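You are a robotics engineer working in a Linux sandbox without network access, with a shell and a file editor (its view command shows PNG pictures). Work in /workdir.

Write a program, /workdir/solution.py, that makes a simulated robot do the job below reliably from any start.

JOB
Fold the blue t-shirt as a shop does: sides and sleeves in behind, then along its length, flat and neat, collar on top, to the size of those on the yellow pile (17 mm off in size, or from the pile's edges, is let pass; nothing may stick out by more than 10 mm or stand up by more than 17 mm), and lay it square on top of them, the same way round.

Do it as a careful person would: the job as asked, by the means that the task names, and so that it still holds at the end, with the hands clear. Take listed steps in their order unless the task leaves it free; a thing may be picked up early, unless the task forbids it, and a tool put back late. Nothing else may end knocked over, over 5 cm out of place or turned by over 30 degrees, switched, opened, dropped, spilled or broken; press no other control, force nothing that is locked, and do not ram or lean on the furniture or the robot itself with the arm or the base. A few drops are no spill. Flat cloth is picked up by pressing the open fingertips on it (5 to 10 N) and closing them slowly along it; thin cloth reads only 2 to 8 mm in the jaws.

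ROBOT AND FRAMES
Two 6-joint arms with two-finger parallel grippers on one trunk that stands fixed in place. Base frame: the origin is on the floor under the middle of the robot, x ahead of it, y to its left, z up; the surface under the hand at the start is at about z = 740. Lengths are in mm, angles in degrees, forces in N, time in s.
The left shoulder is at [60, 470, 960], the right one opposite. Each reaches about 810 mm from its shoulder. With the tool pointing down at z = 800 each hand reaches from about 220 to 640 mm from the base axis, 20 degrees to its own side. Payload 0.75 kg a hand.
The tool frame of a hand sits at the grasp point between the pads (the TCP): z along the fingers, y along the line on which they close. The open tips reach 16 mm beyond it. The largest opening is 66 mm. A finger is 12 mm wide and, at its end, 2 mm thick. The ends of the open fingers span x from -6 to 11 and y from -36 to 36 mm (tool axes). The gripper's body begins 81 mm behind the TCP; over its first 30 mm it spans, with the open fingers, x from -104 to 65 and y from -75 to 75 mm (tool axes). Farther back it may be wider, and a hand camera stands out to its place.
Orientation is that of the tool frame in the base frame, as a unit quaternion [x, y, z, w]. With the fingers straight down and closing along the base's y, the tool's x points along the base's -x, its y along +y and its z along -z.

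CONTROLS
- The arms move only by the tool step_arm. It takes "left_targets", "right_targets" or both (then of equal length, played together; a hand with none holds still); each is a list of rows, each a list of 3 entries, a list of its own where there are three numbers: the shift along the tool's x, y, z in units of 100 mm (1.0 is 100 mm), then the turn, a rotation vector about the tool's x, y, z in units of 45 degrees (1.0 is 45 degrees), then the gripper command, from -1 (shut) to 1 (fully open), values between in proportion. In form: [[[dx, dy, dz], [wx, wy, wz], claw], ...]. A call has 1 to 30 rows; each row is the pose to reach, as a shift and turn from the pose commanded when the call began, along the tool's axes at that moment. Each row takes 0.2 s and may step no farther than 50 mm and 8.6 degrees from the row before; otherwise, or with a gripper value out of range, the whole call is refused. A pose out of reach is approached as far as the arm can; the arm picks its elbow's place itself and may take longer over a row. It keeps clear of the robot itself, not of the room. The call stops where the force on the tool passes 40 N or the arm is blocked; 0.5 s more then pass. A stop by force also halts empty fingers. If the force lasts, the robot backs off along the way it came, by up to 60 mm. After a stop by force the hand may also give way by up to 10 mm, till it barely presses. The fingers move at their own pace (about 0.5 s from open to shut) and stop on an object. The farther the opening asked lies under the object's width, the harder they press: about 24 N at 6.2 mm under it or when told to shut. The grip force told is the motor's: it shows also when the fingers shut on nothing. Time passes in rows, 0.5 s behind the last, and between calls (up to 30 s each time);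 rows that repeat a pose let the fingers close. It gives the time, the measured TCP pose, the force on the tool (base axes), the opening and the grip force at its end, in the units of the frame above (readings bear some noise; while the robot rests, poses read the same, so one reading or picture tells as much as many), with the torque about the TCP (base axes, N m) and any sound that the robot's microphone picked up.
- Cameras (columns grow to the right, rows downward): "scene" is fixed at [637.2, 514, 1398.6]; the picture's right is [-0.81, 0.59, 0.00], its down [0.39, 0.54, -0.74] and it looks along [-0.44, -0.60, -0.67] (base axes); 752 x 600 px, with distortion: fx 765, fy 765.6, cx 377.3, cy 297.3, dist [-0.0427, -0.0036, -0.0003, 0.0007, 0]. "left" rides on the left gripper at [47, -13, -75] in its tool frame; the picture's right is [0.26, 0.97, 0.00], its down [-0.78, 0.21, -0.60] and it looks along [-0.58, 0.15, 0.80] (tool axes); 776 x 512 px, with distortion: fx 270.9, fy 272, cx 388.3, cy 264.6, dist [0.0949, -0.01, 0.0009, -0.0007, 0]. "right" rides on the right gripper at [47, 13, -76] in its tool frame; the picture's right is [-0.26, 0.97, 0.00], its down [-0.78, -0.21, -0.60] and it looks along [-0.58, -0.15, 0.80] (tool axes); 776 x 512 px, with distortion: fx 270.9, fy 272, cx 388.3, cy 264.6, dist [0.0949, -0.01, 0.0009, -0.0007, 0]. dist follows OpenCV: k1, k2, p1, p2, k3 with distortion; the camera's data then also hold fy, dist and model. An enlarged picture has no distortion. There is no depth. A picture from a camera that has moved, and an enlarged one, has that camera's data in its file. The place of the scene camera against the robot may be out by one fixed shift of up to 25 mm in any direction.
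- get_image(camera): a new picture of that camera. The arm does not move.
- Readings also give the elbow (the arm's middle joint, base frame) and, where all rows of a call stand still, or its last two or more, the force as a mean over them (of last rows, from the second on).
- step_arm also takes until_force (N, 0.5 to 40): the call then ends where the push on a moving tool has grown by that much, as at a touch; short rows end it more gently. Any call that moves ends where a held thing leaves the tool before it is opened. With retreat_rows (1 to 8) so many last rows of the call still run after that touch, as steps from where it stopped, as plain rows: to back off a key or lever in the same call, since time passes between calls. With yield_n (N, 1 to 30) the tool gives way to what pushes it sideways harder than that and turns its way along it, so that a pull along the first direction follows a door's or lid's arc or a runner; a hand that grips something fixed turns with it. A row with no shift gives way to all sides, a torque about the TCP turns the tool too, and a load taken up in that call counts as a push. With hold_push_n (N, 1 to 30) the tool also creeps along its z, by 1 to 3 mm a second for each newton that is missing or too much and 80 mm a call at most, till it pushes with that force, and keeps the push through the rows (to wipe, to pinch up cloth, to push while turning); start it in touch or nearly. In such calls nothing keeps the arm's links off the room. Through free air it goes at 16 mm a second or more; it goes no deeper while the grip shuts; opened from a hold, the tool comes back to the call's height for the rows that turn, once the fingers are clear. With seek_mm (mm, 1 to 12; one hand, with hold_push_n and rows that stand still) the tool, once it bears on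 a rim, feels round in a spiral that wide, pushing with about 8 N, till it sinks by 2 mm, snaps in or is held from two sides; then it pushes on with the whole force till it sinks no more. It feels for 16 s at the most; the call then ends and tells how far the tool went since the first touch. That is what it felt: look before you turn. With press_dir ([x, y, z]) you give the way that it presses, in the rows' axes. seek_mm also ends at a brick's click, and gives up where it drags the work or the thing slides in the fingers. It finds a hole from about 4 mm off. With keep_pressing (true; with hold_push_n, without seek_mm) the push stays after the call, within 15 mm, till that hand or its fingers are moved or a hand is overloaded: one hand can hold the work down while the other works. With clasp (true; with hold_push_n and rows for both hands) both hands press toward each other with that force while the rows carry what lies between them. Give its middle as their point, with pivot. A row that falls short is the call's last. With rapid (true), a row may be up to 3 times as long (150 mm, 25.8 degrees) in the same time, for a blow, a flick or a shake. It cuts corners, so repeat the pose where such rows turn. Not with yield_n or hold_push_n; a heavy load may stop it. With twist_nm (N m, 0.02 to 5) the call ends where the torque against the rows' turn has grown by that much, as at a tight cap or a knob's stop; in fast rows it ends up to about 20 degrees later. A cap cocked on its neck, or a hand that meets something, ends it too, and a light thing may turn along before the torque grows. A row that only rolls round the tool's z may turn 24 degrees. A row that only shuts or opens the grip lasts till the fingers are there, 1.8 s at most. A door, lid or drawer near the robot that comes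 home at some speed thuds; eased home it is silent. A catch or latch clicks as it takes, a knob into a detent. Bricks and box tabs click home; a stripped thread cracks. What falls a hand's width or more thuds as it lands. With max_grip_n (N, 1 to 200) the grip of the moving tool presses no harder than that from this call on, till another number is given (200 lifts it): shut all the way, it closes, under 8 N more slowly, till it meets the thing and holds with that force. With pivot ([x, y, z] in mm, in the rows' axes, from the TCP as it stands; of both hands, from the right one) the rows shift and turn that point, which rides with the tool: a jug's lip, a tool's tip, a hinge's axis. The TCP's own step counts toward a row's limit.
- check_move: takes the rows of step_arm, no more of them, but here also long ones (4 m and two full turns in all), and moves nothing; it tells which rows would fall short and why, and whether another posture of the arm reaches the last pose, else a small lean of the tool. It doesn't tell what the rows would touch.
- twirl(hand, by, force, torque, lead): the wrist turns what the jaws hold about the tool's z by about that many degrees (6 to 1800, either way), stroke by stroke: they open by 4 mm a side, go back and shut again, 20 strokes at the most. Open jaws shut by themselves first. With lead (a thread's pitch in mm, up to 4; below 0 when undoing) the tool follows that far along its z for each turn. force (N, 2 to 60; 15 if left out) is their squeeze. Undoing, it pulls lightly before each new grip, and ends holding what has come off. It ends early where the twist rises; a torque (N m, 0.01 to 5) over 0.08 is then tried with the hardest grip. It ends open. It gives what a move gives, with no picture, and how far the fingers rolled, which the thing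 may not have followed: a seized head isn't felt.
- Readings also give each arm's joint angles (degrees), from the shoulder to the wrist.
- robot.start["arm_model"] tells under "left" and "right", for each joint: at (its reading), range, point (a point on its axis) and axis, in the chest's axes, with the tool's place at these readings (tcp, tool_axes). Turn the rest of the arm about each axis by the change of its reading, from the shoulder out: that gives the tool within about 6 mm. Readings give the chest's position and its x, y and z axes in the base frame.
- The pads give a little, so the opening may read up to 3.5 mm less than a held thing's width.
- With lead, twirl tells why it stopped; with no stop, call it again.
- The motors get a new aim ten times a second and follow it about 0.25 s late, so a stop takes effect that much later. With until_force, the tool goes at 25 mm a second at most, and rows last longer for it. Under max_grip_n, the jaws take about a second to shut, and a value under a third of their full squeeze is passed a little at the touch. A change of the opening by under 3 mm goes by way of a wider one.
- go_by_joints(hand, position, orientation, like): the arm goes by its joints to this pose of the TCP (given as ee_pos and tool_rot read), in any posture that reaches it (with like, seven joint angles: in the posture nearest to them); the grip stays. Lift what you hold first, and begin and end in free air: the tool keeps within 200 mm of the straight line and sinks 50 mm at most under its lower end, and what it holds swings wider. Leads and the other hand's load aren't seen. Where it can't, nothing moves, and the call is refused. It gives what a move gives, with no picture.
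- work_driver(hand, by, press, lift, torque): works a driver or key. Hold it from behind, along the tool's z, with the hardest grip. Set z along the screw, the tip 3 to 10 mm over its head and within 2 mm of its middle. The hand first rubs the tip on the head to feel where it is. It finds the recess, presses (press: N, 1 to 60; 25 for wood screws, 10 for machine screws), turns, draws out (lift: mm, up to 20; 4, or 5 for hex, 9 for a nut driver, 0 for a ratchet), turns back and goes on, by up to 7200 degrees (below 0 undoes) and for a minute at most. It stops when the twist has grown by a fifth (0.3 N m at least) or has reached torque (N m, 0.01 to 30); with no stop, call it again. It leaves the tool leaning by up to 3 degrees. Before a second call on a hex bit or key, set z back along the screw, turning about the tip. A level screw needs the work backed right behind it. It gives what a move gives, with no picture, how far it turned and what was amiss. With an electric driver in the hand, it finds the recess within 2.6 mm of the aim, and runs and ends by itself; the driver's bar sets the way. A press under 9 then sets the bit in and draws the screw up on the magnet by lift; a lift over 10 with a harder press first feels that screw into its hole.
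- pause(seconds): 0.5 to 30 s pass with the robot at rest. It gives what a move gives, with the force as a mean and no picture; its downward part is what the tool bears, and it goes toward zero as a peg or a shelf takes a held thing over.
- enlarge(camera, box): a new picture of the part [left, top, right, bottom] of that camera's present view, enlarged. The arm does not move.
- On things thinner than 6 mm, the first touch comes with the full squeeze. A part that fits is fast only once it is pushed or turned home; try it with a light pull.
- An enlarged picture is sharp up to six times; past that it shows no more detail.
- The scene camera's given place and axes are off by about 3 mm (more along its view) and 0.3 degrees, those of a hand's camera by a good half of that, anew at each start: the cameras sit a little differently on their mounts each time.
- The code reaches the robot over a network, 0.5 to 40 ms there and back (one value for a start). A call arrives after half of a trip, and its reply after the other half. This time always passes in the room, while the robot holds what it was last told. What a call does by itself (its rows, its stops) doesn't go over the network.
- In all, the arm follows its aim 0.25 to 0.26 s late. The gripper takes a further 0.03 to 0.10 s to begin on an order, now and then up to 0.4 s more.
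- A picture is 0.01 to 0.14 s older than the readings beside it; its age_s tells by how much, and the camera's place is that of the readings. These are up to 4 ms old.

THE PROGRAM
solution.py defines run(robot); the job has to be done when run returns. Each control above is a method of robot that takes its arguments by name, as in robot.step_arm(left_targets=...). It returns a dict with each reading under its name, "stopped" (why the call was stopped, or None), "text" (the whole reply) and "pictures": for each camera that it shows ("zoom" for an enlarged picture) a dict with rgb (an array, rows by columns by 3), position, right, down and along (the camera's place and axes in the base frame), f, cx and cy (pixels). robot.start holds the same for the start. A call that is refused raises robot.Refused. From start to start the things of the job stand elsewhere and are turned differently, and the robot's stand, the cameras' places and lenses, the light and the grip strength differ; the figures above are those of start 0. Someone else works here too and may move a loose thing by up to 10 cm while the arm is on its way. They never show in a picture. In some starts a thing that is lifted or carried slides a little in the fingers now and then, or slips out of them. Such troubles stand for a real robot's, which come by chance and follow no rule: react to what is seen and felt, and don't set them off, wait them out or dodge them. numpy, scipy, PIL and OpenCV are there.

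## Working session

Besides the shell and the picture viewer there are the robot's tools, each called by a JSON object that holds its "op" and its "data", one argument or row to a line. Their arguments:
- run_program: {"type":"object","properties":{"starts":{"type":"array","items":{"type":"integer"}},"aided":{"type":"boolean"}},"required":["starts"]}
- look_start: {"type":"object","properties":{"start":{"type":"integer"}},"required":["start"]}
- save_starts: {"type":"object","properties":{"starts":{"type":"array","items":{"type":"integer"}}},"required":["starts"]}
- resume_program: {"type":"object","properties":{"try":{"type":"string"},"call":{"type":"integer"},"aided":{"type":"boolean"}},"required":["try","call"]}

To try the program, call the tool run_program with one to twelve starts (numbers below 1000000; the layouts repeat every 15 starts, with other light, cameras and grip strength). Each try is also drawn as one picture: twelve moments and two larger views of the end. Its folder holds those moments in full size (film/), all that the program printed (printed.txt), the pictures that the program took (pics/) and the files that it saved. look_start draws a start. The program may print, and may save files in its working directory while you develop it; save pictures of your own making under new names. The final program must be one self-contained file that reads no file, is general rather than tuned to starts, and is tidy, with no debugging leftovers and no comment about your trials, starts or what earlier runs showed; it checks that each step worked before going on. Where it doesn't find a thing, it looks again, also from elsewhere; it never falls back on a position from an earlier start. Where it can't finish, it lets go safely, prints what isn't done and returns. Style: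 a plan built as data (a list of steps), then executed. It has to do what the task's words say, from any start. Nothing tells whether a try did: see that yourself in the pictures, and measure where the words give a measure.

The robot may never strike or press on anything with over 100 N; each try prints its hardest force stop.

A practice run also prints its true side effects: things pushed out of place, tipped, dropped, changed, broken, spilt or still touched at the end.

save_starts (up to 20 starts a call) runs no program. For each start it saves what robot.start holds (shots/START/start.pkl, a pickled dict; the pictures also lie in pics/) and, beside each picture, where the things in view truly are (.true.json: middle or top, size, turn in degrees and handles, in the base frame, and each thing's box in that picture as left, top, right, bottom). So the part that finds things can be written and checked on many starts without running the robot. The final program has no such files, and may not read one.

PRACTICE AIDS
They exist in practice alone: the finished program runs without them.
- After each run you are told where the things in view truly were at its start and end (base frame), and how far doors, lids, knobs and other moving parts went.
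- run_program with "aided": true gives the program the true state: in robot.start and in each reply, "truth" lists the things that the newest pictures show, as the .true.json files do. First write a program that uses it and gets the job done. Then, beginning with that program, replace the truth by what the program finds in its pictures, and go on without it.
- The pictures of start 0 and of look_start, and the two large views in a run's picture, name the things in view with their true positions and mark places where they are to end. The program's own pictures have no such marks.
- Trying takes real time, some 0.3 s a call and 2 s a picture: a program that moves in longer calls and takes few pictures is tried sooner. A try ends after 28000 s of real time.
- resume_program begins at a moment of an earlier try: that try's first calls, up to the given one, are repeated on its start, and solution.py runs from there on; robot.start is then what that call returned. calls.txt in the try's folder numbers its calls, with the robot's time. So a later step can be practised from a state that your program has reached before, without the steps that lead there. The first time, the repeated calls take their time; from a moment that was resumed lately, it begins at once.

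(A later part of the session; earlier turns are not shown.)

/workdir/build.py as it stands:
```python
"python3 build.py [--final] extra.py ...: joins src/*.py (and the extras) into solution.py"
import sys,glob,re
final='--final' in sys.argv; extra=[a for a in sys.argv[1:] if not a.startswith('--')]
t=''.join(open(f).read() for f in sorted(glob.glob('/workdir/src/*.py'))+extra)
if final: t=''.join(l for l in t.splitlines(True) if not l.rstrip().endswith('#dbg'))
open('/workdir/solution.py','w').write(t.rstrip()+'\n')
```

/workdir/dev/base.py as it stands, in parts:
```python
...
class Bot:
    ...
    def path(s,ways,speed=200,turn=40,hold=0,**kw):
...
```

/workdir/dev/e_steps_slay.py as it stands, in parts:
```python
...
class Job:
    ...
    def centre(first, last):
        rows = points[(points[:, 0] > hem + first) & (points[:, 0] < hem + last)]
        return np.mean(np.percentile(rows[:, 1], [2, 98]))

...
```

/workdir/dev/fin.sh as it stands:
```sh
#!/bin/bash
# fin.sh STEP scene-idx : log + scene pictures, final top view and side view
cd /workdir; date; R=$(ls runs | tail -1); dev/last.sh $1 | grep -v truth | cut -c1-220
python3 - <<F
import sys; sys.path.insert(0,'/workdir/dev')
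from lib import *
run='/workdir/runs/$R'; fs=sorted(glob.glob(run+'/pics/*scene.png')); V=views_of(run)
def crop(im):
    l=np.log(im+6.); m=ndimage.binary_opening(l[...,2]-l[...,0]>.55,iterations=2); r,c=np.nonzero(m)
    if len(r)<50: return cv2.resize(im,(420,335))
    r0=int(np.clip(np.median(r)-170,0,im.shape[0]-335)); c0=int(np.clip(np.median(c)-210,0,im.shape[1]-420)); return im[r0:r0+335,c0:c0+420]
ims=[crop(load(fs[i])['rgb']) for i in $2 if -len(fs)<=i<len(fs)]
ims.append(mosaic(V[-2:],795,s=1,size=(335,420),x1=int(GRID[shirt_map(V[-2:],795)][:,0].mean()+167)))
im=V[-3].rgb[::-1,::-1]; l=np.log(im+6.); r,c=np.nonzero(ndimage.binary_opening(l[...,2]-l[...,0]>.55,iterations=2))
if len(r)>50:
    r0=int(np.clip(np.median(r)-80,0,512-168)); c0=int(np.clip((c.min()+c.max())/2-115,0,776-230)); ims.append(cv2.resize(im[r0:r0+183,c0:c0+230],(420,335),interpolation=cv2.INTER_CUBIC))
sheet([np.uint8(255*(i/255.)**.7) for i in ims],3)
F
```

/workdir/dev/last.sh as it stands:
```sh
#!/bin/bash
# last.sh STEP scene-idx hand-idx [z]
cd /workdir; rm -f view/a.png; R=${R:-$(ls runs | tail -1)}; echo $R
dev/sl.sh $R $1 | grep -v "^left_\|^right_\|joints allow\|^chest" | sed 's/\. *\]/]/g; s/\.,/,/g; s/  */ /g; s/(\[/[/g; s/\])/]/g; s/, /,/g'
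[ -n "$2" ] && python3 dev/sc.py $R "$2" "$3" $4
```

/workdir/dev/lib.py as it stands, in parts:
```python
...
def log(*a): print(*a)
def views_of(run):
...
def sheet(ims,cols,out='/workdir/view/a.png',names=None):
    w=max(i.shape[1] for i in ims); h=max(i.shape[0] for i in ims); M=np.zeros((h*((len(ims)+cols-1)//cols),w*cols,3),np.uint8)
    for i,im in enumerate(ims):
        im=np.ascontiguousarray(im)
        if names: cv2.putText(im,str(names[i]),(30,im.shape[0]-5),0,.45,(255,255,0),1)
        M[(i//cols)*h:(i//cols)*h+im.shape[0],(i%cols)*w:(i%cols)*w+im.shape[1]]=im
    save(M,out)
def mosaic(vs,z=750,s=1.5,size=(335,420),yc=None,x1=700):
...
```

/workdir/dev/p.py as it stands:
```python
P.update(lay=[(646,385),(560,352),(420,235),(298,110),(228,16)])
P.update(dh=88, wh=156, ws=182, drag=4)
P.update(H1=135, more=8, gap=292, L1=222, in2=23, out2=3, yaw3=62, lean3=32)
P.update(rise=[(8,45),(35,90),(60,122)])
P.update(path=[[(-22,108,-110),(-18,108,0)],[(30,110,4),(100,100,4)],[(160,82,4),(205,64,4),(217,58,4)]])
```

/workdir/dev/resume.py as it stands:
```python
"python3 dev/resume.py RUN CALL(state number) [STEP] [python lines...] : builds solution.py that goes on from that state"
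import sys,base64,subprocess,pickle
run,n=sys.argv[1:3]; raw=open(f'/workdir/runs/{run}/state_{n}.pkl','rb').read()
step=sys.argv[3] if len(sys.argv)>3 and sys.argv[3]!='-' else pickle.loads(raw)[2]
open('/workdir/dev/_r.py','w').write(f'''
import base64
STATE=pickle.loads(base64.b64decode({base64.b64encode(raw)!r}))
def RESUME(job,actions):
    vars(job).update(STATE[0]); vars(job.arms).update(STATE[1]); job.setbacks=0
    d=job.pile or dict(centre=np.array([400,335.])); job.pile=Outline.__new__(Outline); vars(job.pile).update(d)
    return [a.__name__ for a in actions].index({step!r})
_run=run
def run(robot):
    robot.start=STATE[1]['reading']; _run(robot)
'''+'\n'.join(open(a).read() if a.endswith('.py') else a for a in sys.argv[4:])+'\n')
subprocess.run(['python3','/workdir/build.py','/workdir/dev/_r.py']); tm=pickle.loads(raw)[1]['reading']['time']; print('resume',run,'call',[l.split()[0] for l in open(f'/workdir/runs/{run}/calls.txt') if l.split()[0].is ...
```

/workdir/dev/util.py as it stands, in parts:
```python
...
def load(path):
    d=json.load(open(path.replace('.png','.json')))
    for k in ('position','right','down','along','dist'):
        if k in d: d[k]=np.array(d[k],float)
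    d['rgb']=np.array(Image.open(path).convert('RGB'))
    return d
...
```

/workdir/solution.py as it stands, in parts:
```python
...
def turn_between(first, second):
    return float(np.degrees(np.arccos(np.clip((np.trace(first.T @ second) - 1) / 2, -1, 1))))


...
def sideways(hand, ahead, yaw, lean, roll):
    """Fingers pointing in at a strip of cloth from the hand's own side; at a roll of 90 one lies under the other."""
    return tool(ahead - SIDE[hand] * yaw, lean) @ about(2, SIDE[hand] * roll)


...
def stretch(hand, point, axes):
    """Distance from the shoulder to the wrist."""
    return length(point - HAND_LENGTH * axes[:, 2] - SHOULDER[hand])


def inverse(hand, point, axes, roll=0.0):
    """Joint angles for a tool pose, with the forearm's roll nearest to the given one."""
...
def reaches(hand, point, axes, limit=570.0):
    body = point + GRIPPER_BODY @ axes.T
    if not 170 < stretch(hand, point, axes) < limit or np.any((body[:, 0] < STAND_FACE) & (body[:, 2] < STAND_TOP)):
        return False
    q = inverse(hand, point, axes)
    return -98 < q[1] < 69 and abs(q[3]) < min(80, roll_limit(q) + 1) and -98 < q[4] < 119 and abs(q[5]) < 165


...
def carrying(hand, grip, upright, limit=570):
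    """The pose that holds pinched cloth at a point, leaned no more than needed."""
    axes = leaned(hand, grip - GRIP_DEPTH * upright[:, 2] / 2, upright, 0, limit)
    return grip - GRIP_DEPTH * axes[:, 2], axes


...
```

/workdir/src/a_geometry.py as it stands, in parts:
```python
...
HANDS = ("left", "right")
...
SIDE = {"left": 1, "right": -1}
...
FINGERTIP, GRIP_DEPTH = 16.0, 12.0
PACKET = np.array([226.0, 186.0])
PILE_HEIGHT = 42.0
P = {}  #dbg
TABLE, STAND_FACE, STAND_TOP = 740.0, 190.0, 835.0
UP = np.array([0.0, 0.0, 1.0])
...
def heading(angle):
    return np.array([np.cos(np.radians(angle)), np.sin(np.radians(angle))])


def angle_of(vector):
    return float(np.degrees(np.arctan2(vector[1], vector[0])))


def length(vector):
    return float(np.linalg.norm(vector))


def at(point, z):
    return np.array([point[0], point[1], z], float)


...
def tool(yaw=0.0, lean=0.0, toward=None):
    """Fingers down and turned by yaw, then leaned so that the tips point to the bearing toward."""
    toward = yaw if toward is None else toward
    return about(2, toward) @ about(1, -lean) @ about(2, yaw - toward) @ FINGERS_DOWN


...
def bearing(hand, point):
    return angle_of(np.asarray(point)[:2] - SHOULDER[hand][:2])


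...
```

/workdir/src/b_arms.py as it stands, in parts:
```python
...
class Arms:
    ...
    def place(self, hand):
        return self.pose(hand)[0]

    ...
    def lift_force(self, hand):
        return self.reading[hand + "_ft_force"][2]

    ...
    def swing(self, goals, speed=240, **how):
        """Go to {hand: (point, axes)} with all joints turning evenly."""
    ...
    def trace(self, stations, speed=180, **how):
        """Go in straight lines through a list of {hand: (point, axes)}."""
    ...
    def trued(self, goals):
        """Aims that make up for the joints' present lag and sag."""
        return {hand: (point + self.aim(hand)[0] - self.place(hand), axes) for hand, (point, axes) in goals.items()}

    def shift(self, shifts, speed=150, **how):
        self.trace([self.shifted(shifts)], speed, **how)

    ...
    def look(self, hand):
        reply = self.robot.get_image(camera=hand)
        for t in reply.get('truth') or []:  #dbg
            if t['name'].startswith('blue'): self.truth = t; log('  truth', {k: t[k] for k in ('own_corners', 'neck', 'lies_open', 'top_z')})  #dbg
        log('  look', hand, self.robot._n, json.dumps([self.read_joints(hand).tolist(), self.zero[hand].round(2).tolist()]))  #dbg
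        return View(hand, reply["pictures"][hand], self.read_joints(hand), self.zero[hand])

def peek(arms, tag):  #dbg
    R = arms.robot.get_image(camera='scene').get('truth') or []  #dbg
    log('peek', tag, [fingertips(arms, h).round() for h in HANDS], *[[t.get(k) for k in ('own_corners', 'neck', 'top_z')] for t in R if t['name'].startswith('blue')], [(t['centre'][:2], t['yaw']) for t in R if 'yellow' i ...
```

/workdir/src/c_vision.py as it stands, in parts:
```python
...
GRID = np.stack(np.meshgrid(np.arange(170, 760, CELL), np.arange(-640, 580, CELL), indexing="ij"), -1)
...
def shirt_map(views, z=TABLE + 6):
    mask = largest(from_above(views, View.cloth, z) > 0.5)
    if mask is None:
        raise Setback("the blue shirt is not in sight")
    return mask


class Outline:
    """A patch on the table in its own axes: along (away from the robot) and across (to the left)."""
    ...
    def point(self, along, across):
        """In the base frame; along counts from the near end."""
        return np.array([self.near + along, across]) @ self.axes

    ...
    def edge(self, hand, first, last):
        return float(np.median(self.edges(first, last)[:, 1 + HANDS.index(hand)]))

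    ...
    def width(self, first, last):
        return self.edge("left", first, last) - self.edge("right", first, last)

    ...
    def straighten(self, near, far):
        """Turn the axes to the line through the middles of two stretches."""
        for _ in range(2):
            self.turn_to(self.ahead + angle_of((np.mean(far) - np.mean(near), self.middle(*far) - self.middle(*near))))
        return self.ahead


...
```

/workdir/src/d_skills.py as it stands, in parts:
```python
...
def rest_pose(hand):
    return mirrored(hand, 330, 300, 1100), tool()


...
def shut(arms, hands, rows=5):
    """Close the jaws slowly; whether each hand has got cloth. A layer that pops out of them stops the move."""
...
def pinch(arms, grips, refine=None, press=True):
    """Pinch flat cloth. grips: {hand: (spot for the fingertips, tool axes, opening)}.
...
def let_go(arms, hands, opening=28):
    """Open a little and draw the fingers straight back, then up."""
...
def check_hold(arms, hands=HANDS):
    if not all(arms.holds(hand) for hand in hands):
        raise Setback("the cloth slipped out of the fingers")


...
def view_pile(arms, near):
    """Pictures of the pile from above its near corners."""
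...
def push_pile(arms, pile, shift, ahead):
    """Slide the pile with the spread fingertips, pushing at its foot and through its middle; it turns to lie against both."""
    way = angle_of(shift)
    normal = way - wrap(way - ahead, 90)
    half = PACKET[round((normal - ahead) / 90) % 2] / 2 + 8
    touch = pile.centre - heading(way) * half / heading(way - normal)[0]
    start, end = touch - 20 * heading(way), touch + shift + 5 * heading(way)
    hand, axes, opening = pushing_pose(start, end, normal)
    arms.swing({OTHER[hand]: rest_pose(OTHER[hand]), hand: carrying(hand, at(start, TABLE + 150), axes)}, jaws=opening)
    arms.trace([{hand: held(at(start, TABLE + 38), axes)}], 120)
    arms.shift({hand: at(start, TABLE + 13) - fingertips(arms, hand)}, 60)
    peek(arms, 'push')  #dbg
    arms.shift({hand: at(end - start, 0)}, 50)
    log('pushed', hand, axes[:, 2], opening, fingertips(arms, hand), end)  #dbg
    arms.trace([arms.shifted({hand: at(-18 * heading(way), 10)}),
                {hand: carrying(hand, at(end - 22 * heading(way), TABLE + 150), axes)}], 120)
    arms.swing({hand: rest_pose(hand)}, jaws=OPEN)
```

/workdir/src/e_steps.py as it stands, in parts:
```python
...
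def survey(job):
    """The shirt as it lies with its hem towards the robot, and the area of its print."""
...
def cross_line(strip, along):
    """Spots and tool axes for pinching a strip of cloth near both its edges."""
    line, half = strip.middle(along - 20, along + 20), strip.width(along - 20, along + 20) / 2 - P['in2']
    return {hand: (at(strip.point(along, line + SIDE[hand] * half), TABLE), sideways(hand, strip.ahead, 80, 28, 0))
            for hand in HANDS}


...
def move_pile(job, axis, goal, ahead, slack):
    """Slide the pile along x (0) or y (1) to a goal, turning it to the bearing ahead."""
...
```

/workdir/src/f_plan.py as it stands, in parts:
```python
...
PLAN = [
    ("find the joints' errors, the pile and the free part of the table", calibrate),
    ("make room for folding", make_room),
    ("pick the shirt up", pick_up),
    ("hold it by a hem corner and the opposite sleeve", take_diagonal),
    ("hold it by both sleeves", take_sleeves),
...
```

```bash
cd /workdir && python3 - <<'F'
import sys; sys.path.insert(0,'/workdir/dev')
from lib import *
run='/workdir/runs/094_start7'; fs=sorted(glob.glob(run+'/pics/*scene.png')); V=views_of(run)
def crop(im):
    l=np.log(im+6.); m=ndimage.binary_opening(l[...,2]-l[...,0]>.55,iterations=2); r,c=np.nonzero(m)
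    r0=int(np.clip(np.median(r)-170,0,im.shape[0]-335)); c0=int(np.clip(np.median(c)-210,0,im.shape[1]-420)); return im[r0:r0+335,c0:c0+420]
ims=[crop(load(fs[i])['rgb']) for i in (3,4,5,6,7)]
ims.append(mosaic(V[-4:],755,s=1,size=(335,420),x1=650))
sheet([np.uint8(255*(i/255.)**.7) for i in ims],3)
F
grep -n -B3 -A3 STOP runs/094_start7/log.txt | cut -c1-170
```

```text
54-  t=233.2 r=142 #28 l [243. -63. 887.] err [ -6.5   4.6 -26.7] rot 3 w 28.4 F [0.9, 0.1, -2.3] q [-67.  54.  38. -11.  93. -68.]
55-  t=233.2 r=142 #28 r [554. -57. 877.] err [ -0.1  -4.6 -25.6] rot 2 w 27.9 F [5.1, 6.2, -3.6] q [ 48.  43.  72. -52.  34.  73.]
56-  t=234.4 r=143 #29 l [ 330.  300. 1100.] err [ -78.5 -348.6 -223.9] rot 13 w 28.4 F [3.1, -6.4, -1.5] q [-32.  -7.  91.   0.  97. -32.]
57:STOP None ['left hand out of reach, approached as far as the arm can: row 2 (row 2: the arm would meet the other arm; short by 21.0 mm and 1.0 degrees)']
58-  t=237.7 r=145 #32 l [ 330.  300. 1100.] err [ 1.8 -3.4 -7.3] rot 1 w 28.4 F [3.9, -2.4, 2.3] q [-32.  -7.  91.   0.  97. -32.]
59-===== tuck_left call 32 t 237.7
60-  t=240.5 r=146 #33 l [ 385.  170. 1180.] err [ 2.1  1.8 -9.5] rot 2 w 64.4 F [-4.9, 4.8, -4.0] q [-45.  12.  52.   4. 101. -23.]
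```

View /workdir/view/a.png

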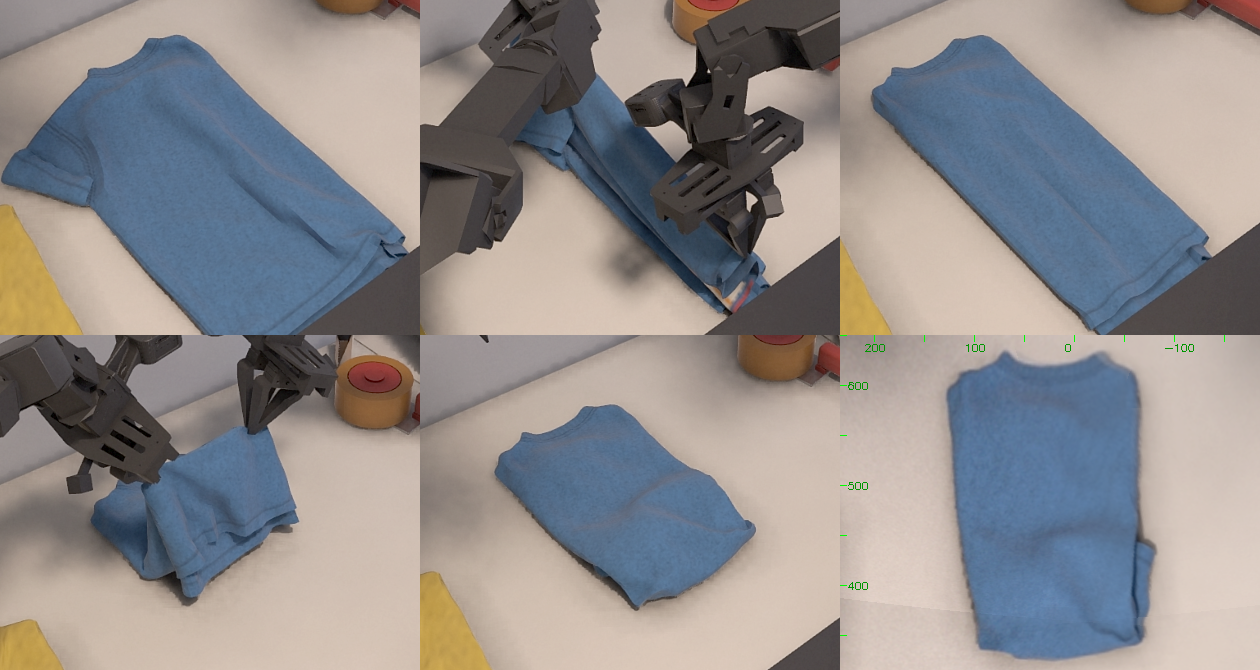

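```bash
cd /workdir && cat > /tmp/t.py <<'E'
import os; os.chdir('/tmp')
exec(open('/workdir/solution.py').read())
for roll in (-90,90):
  for hand,pts in (('left',[(410,95,760,90,36),(480,90,1040,70,62),(490,310,1040,70,62),(490,310,900,70,62),(295,310,800,70,55)]),('right',[(410,-60,760,90,36),(480,-50,1040,62,62),(490,170,1040,62,70),(490,170,900,62,70),(295,170,800,62,55)])):
    for x,y,z,yaw,lean in pts:
        ax=sideways(hand,0,yaw,lean,roll); p=np.array([x,y,z],float)
        try: c=carrying(hand,p,ax,586); t=turn_between(c[1],ax)
        except Setback: t=-1
        print(roll,hand,(x,y,z),reaches(hand,p,ax,586),round(stretch(hand,p,ax)),inverse(hand,p,ax).round(),'turn',round(t),'cam',(ax@[47,0,-75]).round())
E
python3 /tmp/t.py
```

```text
-90 left (410, 95, 760) True 436 [-36.  40.  99. -61.  33.  15.] turn 0 cam [-47.  44.  61.]
-90 left (480, 90, 1040) True 453 [-31.  15.  94. -69.  37.  -5.] turn 0 cam [-67.  46.  35.]
-90 left (490, 310, 1040) True 409 [  1.   7. 107. -69.  63.  13.] turn 0 cam [-67.  46.  35.]
-90 left (490, 310, 900) False 371 [  1.  22. 116. -83.  57.  41.] turn 20 cam [-67.  46.  35.]
-90 left (295, 310, 800) True 185 [ -2.  22. 156.  69. -54. -92.] turn 0 cam [-65.  42.  43.]
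-90 right (410, -60, 760) True 458 [40. 43. 93. 57. 32. -7.] turn 0 cam [-47. -44.  61.]
-90 right (480, -50, 1040) True 462 [38. 17. 92. 62. 24. 18.] turn 0 cam [-73. -36.  35.]
-90 right (490, 170, 1040) False 603 [54. 59. 22. 15. 30. 74.] turn 22 cam [-75. -40.  26.]
-90 right (490, 170, 900) False 585 [54. 63. 42. 53.  9. 35.] turn 10 cam [-75. -40.  26.]
-90 right (295, 170, 800) False 522 [72. 54. 72. 88. -8.  8.] turn 13 cam [-70. -32.  43.]
90 left (410, 95, 760) False 436 [ -36.   40.   99.  -61.   33. -165.] turn 2 cam [47. 44. 61.]
90 left (480, 90, 1040) False 453 [-31.  15.  94. -69.  37. 175.] turn 14 cam [22. 78. 35.]
90 left (490, 310, 1040) False 409 [   1.    7.  107.  -69.   63. -167.] turn 2 cam [22. 78. 35.]
90 left (490, 310, 900) False 371 [   1.   22.  116.  -83.   57. -139.] turn 20 cam [22. 78. 35.]
90 left (295, 310, 800) False 185 [ -2.  22. 156.  69. -54.  88.] turn 24 cam [23. 74. 43.]
90 right (410, -60, 760) False 458 [ 40.  43.  93.  57.  32. 173.] turn 4 cam [ 47. -44.  61.]
90 right (480, -50, 1040) True 462 [  38.   17.   92.   62.   24. -162.] turn 0 cam [ 10. -81.  35.]
90 right (490, 170, 1040) False 603 [  54.   59.   22.   15.   30. -106.] turn 22 cam [  8. -84.  26.]
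90 right (490, 170, 900) False 585 [  54.   63.   42.   53.    9. -145.] turn 10 cam [  8. -84.  26.]
90 right (295, 170, 800) False 522 [  72.   54.   72.   88.   -8. -172.] turn 37 cam [ 13. -76.  43.]
```

```bash
cd /workdir && cat > dev/v3.py <<'E'
def scoop(arms, edges, axes, depth, opening):
    hands = list(edges)
    def pose(hand, inward, z):
        lower = FINGERTIP * axes[hand][:, 2] - np.sign(axes[hand][2, 1]) * (opening / 2 + 2) * axes[hand][:, 1]
        return at(edges[hand] + inward * heading(angle_of(axes[hand][:, 2])), z) - lower, axes[hand]
    arms.swing({hand: pose(hand, -20, TABLE + 110) for hand in hands}, jaws=opening)
    arms.trace([{hand: pose(hand, -16, TABLE + 26) for hand in hands}], 120)
    arms.trace([arms.trued({hand: pose(hand, -14, TABLE + 5) for hand in hands})], 60)
    for _ in range(7):
        loose = [hand for hand in hands if arms.lift_force(hand) < 8]
        if not loose: break
        arms.shift({hand: -3 * UP for hand in loose})
    log('touch', [arms.place(h) - pose(h, 0, TABLE)[0] for h in hands])
    arms.shift({hand: at((depth + 14) * heading(angle_of(axes[hand][:, 2])), 3) for hand in hands}, 40)
    log('scoop', [(arms.place(h) - pose(h, 0, TABLE)[0], arms.lift_force(h)) for h in hands]); peek(arms, 'scooped')
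    shut(arms, hands); log('width', [arms.reading[h + '_width'] for h in hands])

def show_done(job):
    arms, pile = job.arms, job.pile
    arms.swing({'right': rest_pose('right')})
    arms.swing({'right': (np.array([pile.centre[0] - 20, pile.centre[1] - 240, 860]), tool(75, 58))}); arms.look('right'); arms.swing({'right': rest_pose('right')})
    done = Outline(shirt_map(view_pile(arms, pile.centre), TABLE + PILE_HEIGHT + 14), pile.ahead)
    log('done', done.centre - pile.centre, done.size, 'widths', [round(done.width(a, a + 10)) for a in range(15, 210, 45)]); peek(arms, 'done')

def clamp_lay(job):
    arms, pile = job.arms, job.pile
    strip, _ = survey(job)
    strip.straighten((40, 80), (300, 360))
    grip = strip.size[0] - P['L1']
    edges = {hand: strip.point(grip, strip.edge(hand, grip - 12, grip + 12)) for hand in HANDS}
    scoop(arms, edges, {hand: sideways(hand, strip.ahead, 90, P['lean4'], -90) for hand in HANDS}, P['d4'], P['open4'])
    check_hold(arms)
    start, half = (edges['left'] + edges['right']) / 2, length(edges['left'] - edges['right']) / 2 - P['in4']
    def station(middle, ahead, height, yaw=P['yaw3']):
        spots = {hand: at(middle + SIDE[hand] * half * heading(ahead + 90), TABLE + height) for hand in HANDS}
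        yaws = {hand: np.clip(SIDE[hand] * (ahead - bearing(hand, spots[hand])) + 25, 45, 75) for hand in HANDS}
        return {hand: carrying(hand, spots[hand], sideways(hand, ahead, yaws[hand], P['lean3'], -90), 586) for hand in HANDS}
    def over(back, height, aside=0):
        return arms.trued(station(pile.centre + np.array([PACKET[0] / 2 - back, aside]) @ pile.axes, pile.ahead, height))
    for part in P['rise']:
        arms.trace([station(start + on * strip.axes[0], strip.ahead, height) for on, height in part], 110)
        peek(arms, 'hung')
    for k, part in enumerate(P['path']):
        arms.trace([over(*stop) for stop in part], P.get('v', 90))
        peek(arms, k)
    log('width', [arms.reading[h + '_width'] for h in HANDS])
    let_go(arms, HANDS, 24)

P.update(L1=228, lean4=36, d4=14, open4=60, in4=12, lean3=45, rise=[[(10,70),(40,150)],[(70,240),(80,310)]])
P.update(path=[[(22,296,0)],[(22,255,0),(55,215,0)],[(125,160,0),(180,110,0)],[(208,80,0),(220,68,0)]])
PLAN[:] = [('x', f) for f in (clamp_lay, show_done)]
E
python3 dev/resume.py 090_start7 64 clamp_lay dev/p.py dev/v3.py
```

```text
resume 090_start7 call ['164', '165', '166'] clamp_lay
```

{"op": "resume_program", "data": {
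  "try": "090_start7",
  "call": 166,
  "aided": true
}}

```text
start 7: the program ran to its end; ended at 352 s after 38 calls; force stops 0; side effects: tee pile was pushed out of place; picture: runs/095_start7/film.png
truly, at the start (base frame, mm): blue t-shirt middle [423.0, 50.0, 768.0], its own corners (two of the hem, then the upper outer ends) [[493.0, 16.0, 742.0], [396.0, 16.0, 741.0], [459.0, 129.0, 741.0], [460.0, 83.0, 777.0]], the middle of its top edge [447.0, 87.0, 769.0], 22% lying open; folded yellow t-shirt middle [399.0, 338.0, 771.0], turned -90.0 degrees; folded yellow t-shirt middle [409.0, 341.0, 750.0], turned -93.0 degrees; red tape gun middle [539.0, -306.0, 769.0], turned 10.0 degrees
truly, at the end (base frame, mm): blue t-shirt middle [373.0, 243.0, 792.0], its own corners (two of the hem, then the upper outer ends) [[410.0, 188.0, 790.0], [420.0, 300.0, 786.0], [466.0, 310.0, 787.0], [431.0, 180.0, 783.0]], the middle of its top edge [502.0, 254.0, 784.0], 36% lying open; folded yellow t-shirt middle [394.0, 223.0, 771.0], turned -86.0 degrees; brown carton left wall middle [345.0, -455.0, 749.0], turned to 2.0 degrees (shut 90.0, open 0.0); brown carton left bottom flap middle [255.0, -455.0, 749.0], turned to 0.0 degrees (shut 90.0, open 0.0); brown carton left top flap middle [435.0, -455.0, 749.0], turned to 0.0 degrees (shut 90.0, open 0.0); folded yellow t-shirt middle [409.0, 247.0, 750.0], turned -93.0 degrees; red tape gun middle [539.0, -306.0, 769.0], turned 10.0 degrees; brown carton middle [345.0, -490.0, 742.0], turned -90.0 degrees; brown carton front bottom flap middle [251.0, -490.0, 742.0], turned to 0.0 degrees (shut 90.0, open 0.0); brown carton front top flap middle [439.0, -490.0, 742.0], turned to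 0.0 degrees (shut 90.0, open 0.0)
truly, parts that move: brown carton left wall turns from 90 (shut) to 0 (open) degrees: 2 at the start, 2 to 2 on the way, 2 at the end; brown carton left bottom flap turns from 90 (shut) to 0 (open) degrees: 0 at the start, 0 to 0 on the way, 0 at the end; brown carton left top flap turns from 90 (shut) to 0 (open) degrees: 0 at the start, 0 to 0 on the way, 0 at the end; brown carton front bottom flap turns from 90 (shut) to 0 (open) degrees: 0 at the start, 0 to 0 on the way, 0 at the end; brown carton front top flap turns from 90 (shut) to 0 (open) degrees: 0 at the start, 0 to 0 on the way, 0 at the end; light switch rocker turns from -7 (shut) to 7 (open) degrees: 7 at the start, 7 to 7 on the way, 7 at the end
```

```bash
cd /workdir && dev/fin.sh clamp_lay "[2,3,4,5,6,7,-1]"
```

```text
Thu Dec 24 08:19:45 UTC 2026
095_start7
===== clamp_lay call 1 t 286.3
peek flat [[ 294,160,1158],[ 297,-176,1156]] [[[206,-4,742],[219,54,748],[550,107,741],[528,-3,741]],[626,41,742],769] [[400,246],-90)]
flat 199 [434. 192] collar 32 0 left [86,92,98,102,104,108,115,120] right [-70,-70,-68,-68,-65,-62,-64,-66]
touch [[-3.1,10.9,7.6],[ -0.6,-17.5,1.4]]
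scoop [([-0.1,-9.8,0.2],2.6),([4.1,1.4,1.3],6.4)]
peek scooped [[401,67,759],[411,-40,760]] [[[206,-4,742],[219,54,748],[550,107,741],[528,-3,741]],[626,41,742],769] [[393,219],-85)]
width [4.2,4.2]
peek hung [[426,84,866],[433,-43,866]] [[[302,-2,741],[306,65,745],[524,108,741],[481,-32,741]],[592,33,746],883] [[394,223],-86)]
peek hung [[ 474,83,1022],[ 480,-40,1025]] [[[427,-49,849],[443,83,848],[476,58,823],[460,-41,851]],[516,26,821],1041] [[394,223],-86)]
peek 0 [[ 490,306,1046],[ 486,174,1040]] [[[466,223,855],[455,316,873],[489,294,843],[484,196,864]],[507,251,842],1057] [[394,223],-86)]
peek 1 [[452,313,955],[449,175,955]] [[[423,202,783],[436,306,786],[479,309,784],[452,184,783]],[515,268,764],966] [[394,223],-86)]
peek 2 [[332,316,856],[331,172,847]] [[[424,194,788],[432,303,784],[478,312,783],[452,185,783]],[517,267,763],865] [[394,223],-86)]
peek 3 [[292,318,808],[289,173,811]] [[[409,188,791],[422,300,787],[468,309,787],[431,180,783]],[505,253,784],830] [[394,223],-86)]
width [3.2,4.9]
===== show_done call 30 t 336.3
done [-14. -9] [246. 254] widths [160,184,220,244,236]
peek done [[ 327,282,1117],[ 330,-299,1077]] [[[410,188,790],[420,300,786],[466,310,787],[431,180,783]],[502,254,784],831] [[394,223],-86)]
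===== end call 39
```

View /workdir/view/a.png

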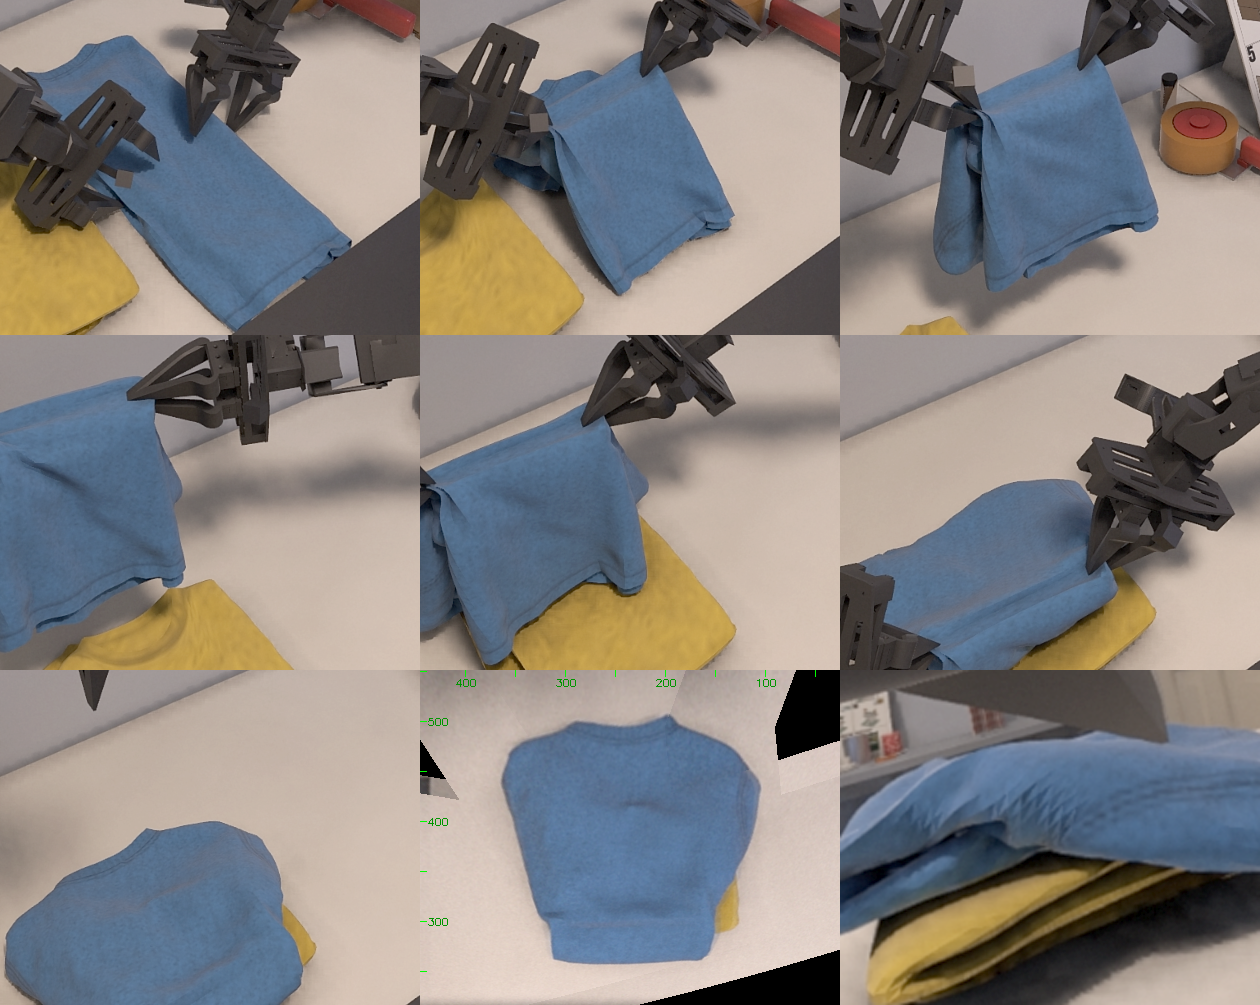

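```bash
cd /workdir && cat > dev/v4.py <<'E'
def pull(job):
    move_pile(job, 0, P['xc'], 0, 15)
P.update(xc=352, L1=243, lean4=24, d4=6, open4=54, in4=12, lean3=36)
P.update(rise=[[(25,70),(90,140),(195,196)],[(200,182),(145,178)],[(115,150),(85,116)]])
P.update(path=[[(-22,112,-110),(-18,112,0)],[(30,112,0),(100,102,0)],[(160,86,0),(205,70,0),(219,64,0)]])
PLAN[:] = [('x', f) for f in (pull, clamp_lay, show_done)]
E
sed -i "s/arms.trace(\[station(start + on \* strip.axes\[0\], strip.ahead, height) for on, height in part\], 110)/arms.trace([(arms.trued if part is not P['rise'][0] else dict)(station(start + on * strip.axes[0], strip.ahead, height)) for on, height in part], 110)/" dev/v3.py
python3 dev/resume.py 090_start7 64 pull dev/p.py dev/v3.py dev/v4.py
```

```text
resume 090_start7 call ['164', '165', '166'] pull
```

{"op": "resume_program", "data": {
  "try": "090_start7",
  "call": 166,
  "aided": true
}}

```text
start 7: the program ran to its end; ended at 307 s after 16 calls; force stops 0; side effects: tee pile was pushed out of place; picture: runs/096_start7/film.png
truly, at the start (base frame, mm): blue t-shirt middle [423.0, 50.0, 768.0], its own corners (two of the hem, then the upper outer ends) [[493.0, 16.0, 742.0], [396.0, 16.0, 741.0], [459.0, 129.0, 741.0], [460.0, 83.0, 777.0]], the middle of its top edge [447.0, 87.0, 769.0], 22% lying open; folded yellow t-shirt middle [399.0, 338.0, 771.0], turned -90.0 degrees; folded yellow t-shirt middle [409.0, 341.0, 750.0], turned -93.0 degrees; red tape gun middle [539.0, -306.0, 769.0], turned 10.0 degrees
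truly, at the end (base frame, mm): blue t-shirt middle [433.0, 25.0, 750.0], its own corners (two of the hem, then the upper outer ends) [[206.0, -4.0, 742.0], [219.0, 54.0, 748.0], [550.0, 107.0, 741.0], [528.0, -3.0, 741.0]], the middle of its top edge [626.0, 41.0, 742.0], 48% lying open; folded yellow t-shirt middle [338.0, 243.0, 771.0], turned -87.0 degrees; folded yellow t-shirt middle [348.0, 246.0, 750.0], turned -90.0 degrees; brown carton left wall middle [345.0, -455.0, 749.0], turned to 2.0 degrees (shut 90.0, open 0.0); brown carton left bottom flap middle [255.0, -455.0, 749.0], turned to 0.0 degrees (shut 90.0, open 0.0); brown carton left top flap middle [435.0, -455.0, 749.0], turned to 0.0 degrees (shut 90.0, open 0.0); red tape gun middle [539.0, -306.0, 769.0], turned 10.0 degrees; brown carton middle [345.0, -490.0, 742.0], turned -90.0 degrees; brown carton front bottom flap middle [251.0, -490.0, 742.0], turned to 0.0 degrees (shut 90.0, open 0.0); brown carton front top flap middle [439.0, -490.0, 742.0], turned to 0.0 degrees (shut 90.0, open 0.0)
truly, parts that move: brown carton left wall turns from 90 (shut) to 0 (open) degrees: 2 at the start, 2 to 2 on the way, 2 at the end; brown carton left bottom flap turns from 90 (shut) to 0 (open) degrees: 0 at the start, 0 to 0 on the way, 0 at the end; brown carton left top flap turns from 90 (shut) to 0 (open) degrees: 0 at the start, 0 to 0 on the way, 0 at the end; brown carton front bottom flap turns from 90 (shut) to 0 (open) degrees: 0 at the start, 0 to 0 on the way, 0 at the end; brown carton front top flap turns from 90 (shut) to 0 (open) degrees: 0 at the start, 0 to 0 on the way, 0 at the end
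x: a move fell short
```

```bash
cd /workdir && dev/fin.sh pull "[4,5,6,7,8,9,-1]"
```

```text
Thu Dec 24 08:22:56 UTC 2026
096_start7
===== pull call 1 t 286.3
peek push [[534,247,750],[ 333,-301,1080]] [[[206,-4,742],[219,54,748],[550,107,741],[528,-3,741]],[626,41,742],769] [[400,246],-90)]
pushed left [-0.2 -0. -1] 66 [465.9 247.6 743] [468. 243]
pile [334.7 236.9] 3 [219.8 181.3]
peek pile [[ 301,284,1118],[ 333,-301,1080]] [[[206,-4,742],[219,54,748],[550,107,741],[528,-3,741]],[626,41,742],769] [[338,243],-87)]
STOP None ["left hand out of reach,approached as far as the arm can: row 6 (row 6: the arm would meet the robots body; short by 5 mm and 0 degrees)"]
SETBACK a move fell short
peek setback [[196,237,791],[ 333,-301,1080]] [[[206,-4,742],[219,54,748],[550,107,741],[528,-3,741]],[626,41,742],769] [[338,243],-87)]Traceback (most recent call last):
  File "<stdin>", line 10, in <module>
IndexError: list index out of range
```

View /workdir/view/a.png

```text
The path /workdir/view/a.png does not exist. Please provide a valid path.
```

```bash
cd /workdir && python3 - <<'E'
s=open('src/d_skills.py').read()
s=s.replace("touch + shift + 5 * heading(way)","touch + shift + 5 * heading(way) + (10 * (shift[0] < -1), 0)")
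open('src/d_skills.py','w').write(s)
E
sed -i "s/move_pile(job, 0, P\['xc'\], 0, 15)/move_pile(job, 0, P['xc'], 0, 25)/; s/xc=352/xc=356/" dev/v4.py; python3 dev/resume.py 090_start7 64 pull dev/p.py dev/v3.py dev/v4.py
```

```text
resume 090_start7 call ['164', '165', '166'] pull
```

{"op": "resume_program", "data": {
  "try": "090_start7",
  "call": 166,
  "aided": true
}}

```text
start 7: the program ran to its end; ended at 358 s after 55 calls; force stops 0; side effects: tee pile was pushed out of place; picture: runs/097_start7/film.png
truly, at the start (base frame, mm): blue t-shirt middle [423.0, 50.0, 768.0], its own corners (two of the hem, then the upper outer ends) [[493.0, 16.0, 742.0], [396.0, 16.0, 741.0], [459.0, 129.0, 741.0], [460.0, 83.0, 777.0]], the middle of its top edge [447.0, 87.0, 769.0], 22% lying open; folded yellow t-shirt middle [399.0, 338.0, 771.0], turned -90.0 degrees; folded yellow t-shirt middle [409.0, 341.0, 750.0], turned -93.0 degrees; red tape gun middle [539.0, -306.0, 769.0], turned 10.0 degrees
truly, at the end (base frame, mm): blue t-shirt middle [331.0, 232.0, 790.0], its own corners (two of the hem, then the upper outer ends) [[361.0, 109.0, 746.0], [359.0, 271.0, 792.0], [434.0, 284.0, 791.0], [440.0, 196.0, 786.0]], the middle of its top edge [466.0, 259.0, 783.0], 36% lying open; folded yellow t-shirt middle [353.0, 245.0, 771.0], turned -87.0 degrees; brown carton left wall middle [345.0, -455.0, 749.0], turned to 2.0 degrees (shut 90.0, open 0.0); brown carton left bottom flap middle [255.0, -455.0, 749.0], turned to 0.0 degrees (shut 90.0, open 0.0); brown carton left top flap middle [435.0, -455.0, 749.0], turned to 0.0 degrees (shut 90.0, open 0.0); folded yellow t-shirt middle [363.0, 248.0, 750.0], turned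 -90.0 degrees; red tape gun middle [539.0, -306.0, 769.0], turned 10.0 degrees; brown carton middle [345.0, -490.0, 742.0], turned -90.0 degrees; brown carton front bottom flap middle [251.0, -490.0, 742.0], turned to 0.0 degrees (shut 90.0, open 0.0); brown carton front top flap middle [439.0, -490.0, 742.0], turned to 0.0 degrees (shut 90.0, open 0.0)
truly, parts that move: brown carton left wall turns from 90 (shut) to 0 (open) degrees: 2 at the start, 2 to 2 on the way, 2 at the end; brown carton left bottom flap turns from 90 (shut) to 0 (open) degrees: 0 at the start, 0 to 0 on the way, 0 at the end; brown carton left top flap turns from 90 (shut) to 0 (open) degrees: 0 at the start, 0 to 0 on the way, 0 at the end; brown carton front bottom flap turns from 90 (shut) to 0 (open) degrees: 0 at the start, 0 to 0 on the way, 0 at the end; brown carton front top flap turns from 90 (shut) to 0 (open) degrees: 0 at the start, 0 to 0 on the way, 0 at the end; light switch rocker turns from -7 (shut) to 7 (open) degrees: 7 at the start, 7 to 7 on the way, 7 at the end
```

```bash
cd /workdir && dev/fin.sh pull "[4,5,6,7,8,9,-1]"
```

```text
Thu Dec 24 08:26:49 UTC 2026
097_start7
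===== pull call 1 t 286.3
peek push [[534,246,752],[ 333,-301,1080]] [[[206,-4,742],[219,54,748],[550,107,741],[528,-3,741]],[626,41,742],769] [[400,246],-90)]
pushed left [-0.2 -0. -1] 66 [480.1 248.5 742.2] [482. 243]
pile [348.6 239.7] 2.3 [217.2 180.7]
peek pile [[ 301,283,1118],[ 333,-301,1080]] [[[206,-4,742],[219,54,748],[550,107,741],[528,-3,741]],[626,41,742],769] [[353,245],-88)]
===== clamp_lay call 13 t 301.7
peek flat [[ 294,160,1160],[ 297,-177,1156]] [[[206,-4,742],[219,54,748],[550,107,741],[528,-3,741]],[626,41,742],769] [[353,245],-88)]
flat 199 [434. 192] collar 32 0 left [86,92,98,102,104,108,115,120] right [-70,-70,-68,-68,-65,-62,-65,-66]
touch [[ 0. ,12.9,-2.3],[ -0.4,-19.2,2.1]]
scoop [([ 1.1,10.9,-3.1],27.3),([ 3.7,-5. ,1.3],6.2)]
peek scooped [[388,87,749],[398,-47,753]] [[[206,-4,742],[219,54,748],[550,107,741],[528,-3,741]],[626,41,742],769] [[353,245],-88)]
STOP stopped in row 2 (left hand): the held thing left the tool; the commanded pose is now the measured one [stopped in row 2 (left hand): the held thing left the tool; the commanded pose is
width [3.9,3.4]
peek hung [[570,91,919],[578,-35,918]] [[[548,-57,757],[524,108,769],[541,88,742],[541,14,754]],[638,54,749],937] [[353,245],-88)]
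peek hung [[535,94,906],[541,-39,906]] [[[514,-65,746],[506,106,755],[544,86,744],[550,19,741]],[639,54,752],925] [[353,245],-88)]
peek hung [[469,92,860],[475,-46,857]] [[[493,-101,742],[487,103,752],[542,87,741],[549,23,741]],[642,52,747],880] [[353,245],-88)]
peek 0 [[480,306,851],[480,168,854]] [[[483,62,745],[496,223,744],[534,246,741],[533,188,741]],[635,207,743],869] [[353,245],-88)]
peek 1 [[361,317,845],[364,173,839]] [[[445,95,749],[470,257,791],[482,274,741],[491,215,741]],[554,271,742],862] [[353,245],-87)]
peek 2 [[246,312,809],[244,165,812]] [[[352,110,747],[362,272,792],[438,283,791],[441,196,786]],[469,257,782],828] [[353,245],-87)]
width [3.9,3.4]
===== show_done call 47 t 343.6
done [-8.3 -4.7] [255.1 248.3] widths [166,186,206,212,228]
peek done [[ 301,282,1117],[ 330,-302,1072]] [[[361,109,746],[359,271,792],[434,284,791],[440,196,786]],[466,259,783],820] [[353,245],-87)]
===== end call 56
```

View /workdir/view/a.png

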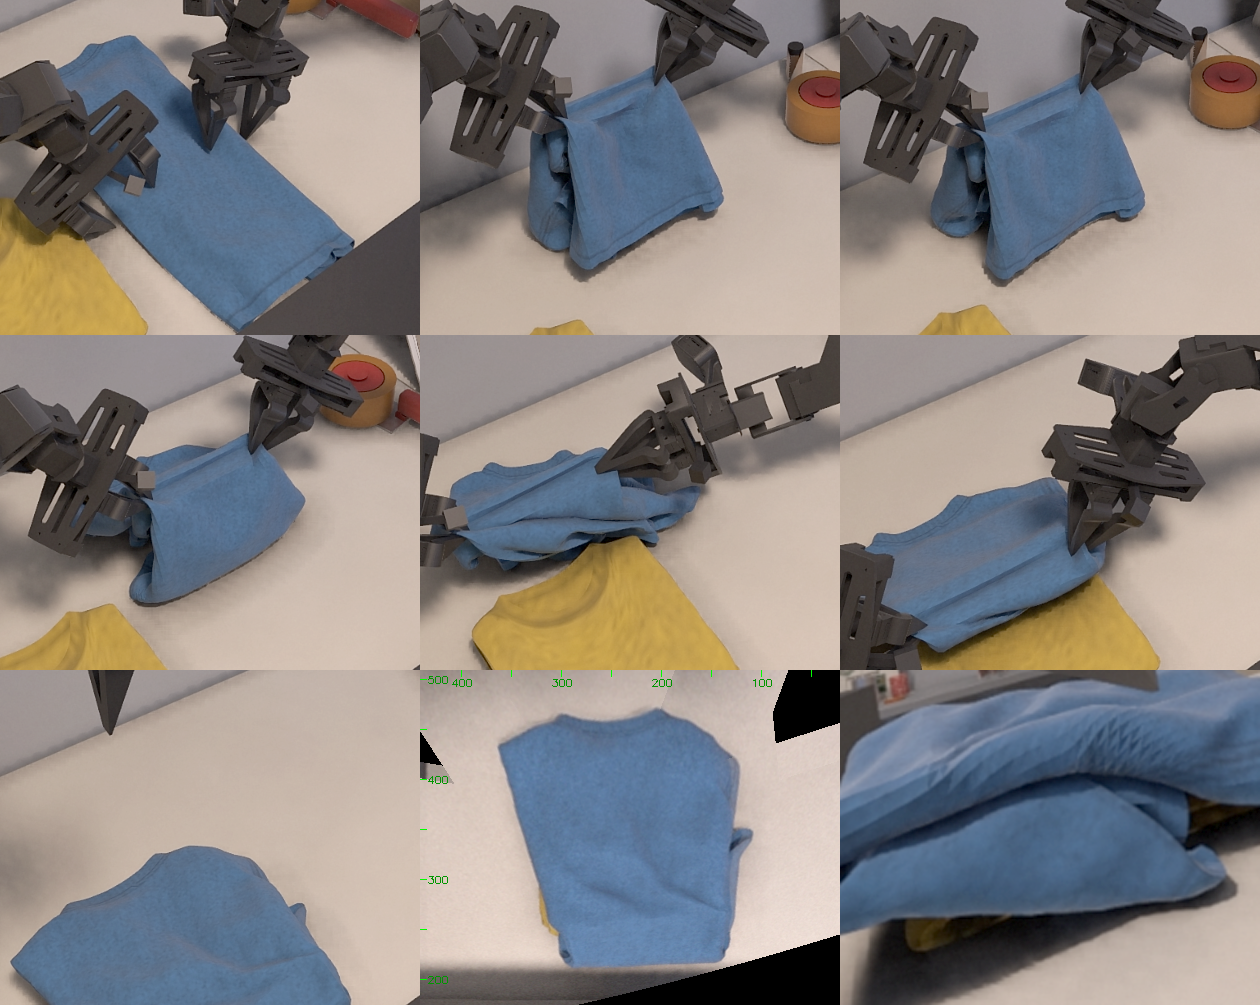

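```bash
cd /workdir && cat > dev/v5.py <<'E'
def wide(job):
    arms = job.arms
    strip = Outline((np.abs(GRID[..., 0] - 416) < 217) & (np.abs(GRID[..., 1] - 17) < 85), 0)
    grip = strip.size[0] - P['L1']
    grips = cross_line(strip, grip)
    hands = {hand: (spot, axes, P['open2']) for hand, (spot, axes) in grips.items()}
    pinch(arms, hands)
    log('widths', [arms.reading[h + '_width'] for h in HANDS]); peek(arms, 'pinched')
    start, half = (grips["left"][0] + grips["right"][0])[:2] / 2, length(grips["left"][0] - grips["right"][0]) / 2 + P['out2']
    def station(on, height):
        return {hand: carrying(hand, at(start + (on, SIDE[hand] * half), TABLE + height), sideways(hand, 0, 76, 32, 0)) for hand in HANDS}
    for k, part in enumerate(P['roll']):
        arms.trace([arms.trued(station(*s)) if k else station(*s) for s in part], 110); peek(arms, 'roll%d' % k); log('widths', [arms.reading[h + '_width'] for h in HANDS])
    let_go(arms, HANDS, 50)
    arms.swing({'right': rest_pose('right')})
    arms.swing({'right': (np.array([420, -215, 815]), tool(75, 55))}); arms.look('right'); arms.swing({'right': rest_pose('right')})
    done = Outline(shirt_map(view_pile(arms, (470, 20)), TABLE + 18), 0)
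    log('done', done.centre, done.size, 'widths', [round(done.width(a, a + 10)) for a in range(15, 210, 45)]); peek(arms, 'done')
P.update(L1=238, in2=30, open2=64, out2=2, roll=[[(25,60),(75,125),(135,175)],[(140,172)],[(90,166),(40,135)],[(-10,88),(-50,42)],[(-72,20)]])
PLAN[:] = [('x', wide)]
E
python3 dev/resume.py 090_start7 64 wide dev/p.py dev/v5.py; grep -h "far tip" runs/081_*/log.txt | cut -c1-60; grep -h "^hem" runs/081_*/log.txt | cut -c1-150
```

```text
resume 090_start7 call ['164', '165', '166'] wide
far tip right [528.  95.]
far tip right [508.   88.7]
far tip left [528.   71.2]
far tip right [ 558.  -102.6]
far tip left [546.   65.4]
far tip left [538. -91.]
far tip right [538.  -73.4]
far tip right [532.   92.2]
far tip right [536.   78.8]
far tip right [532.  103.8]
far tip left [538.  -79.7]
far tip left [544.  -44.1]
far tip left [544. -58.]
far tip left [548.   59.6]
far tip left [540.  -74.6]
far tip right [522. -82.]
hem {'left': array([520.7, 189.9]), 'right': array([ 486.5, -117.4])} 309.1 -6.3
hem {'left': array([530.2,  48.5]), 'right': array([ 505. , -250.4])} 299.9 -4.8
hem {'left': array([494. ,  72.4]), 'right': array([ 521.5, -218.6])} 292.3 5.3
hem {'left': array([502.3,  79.6]), 'right': array([ 494.2, -215.7])} 295.4 -1.5
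hem {'left': array([505.1,  50.6]), 'right': array([ 514. , -262.4])} 313.1 1.6
hem {'left': array([502.1,  67.8]), 'right': array([ 515. , -247.2])} 315.3 2.3
```

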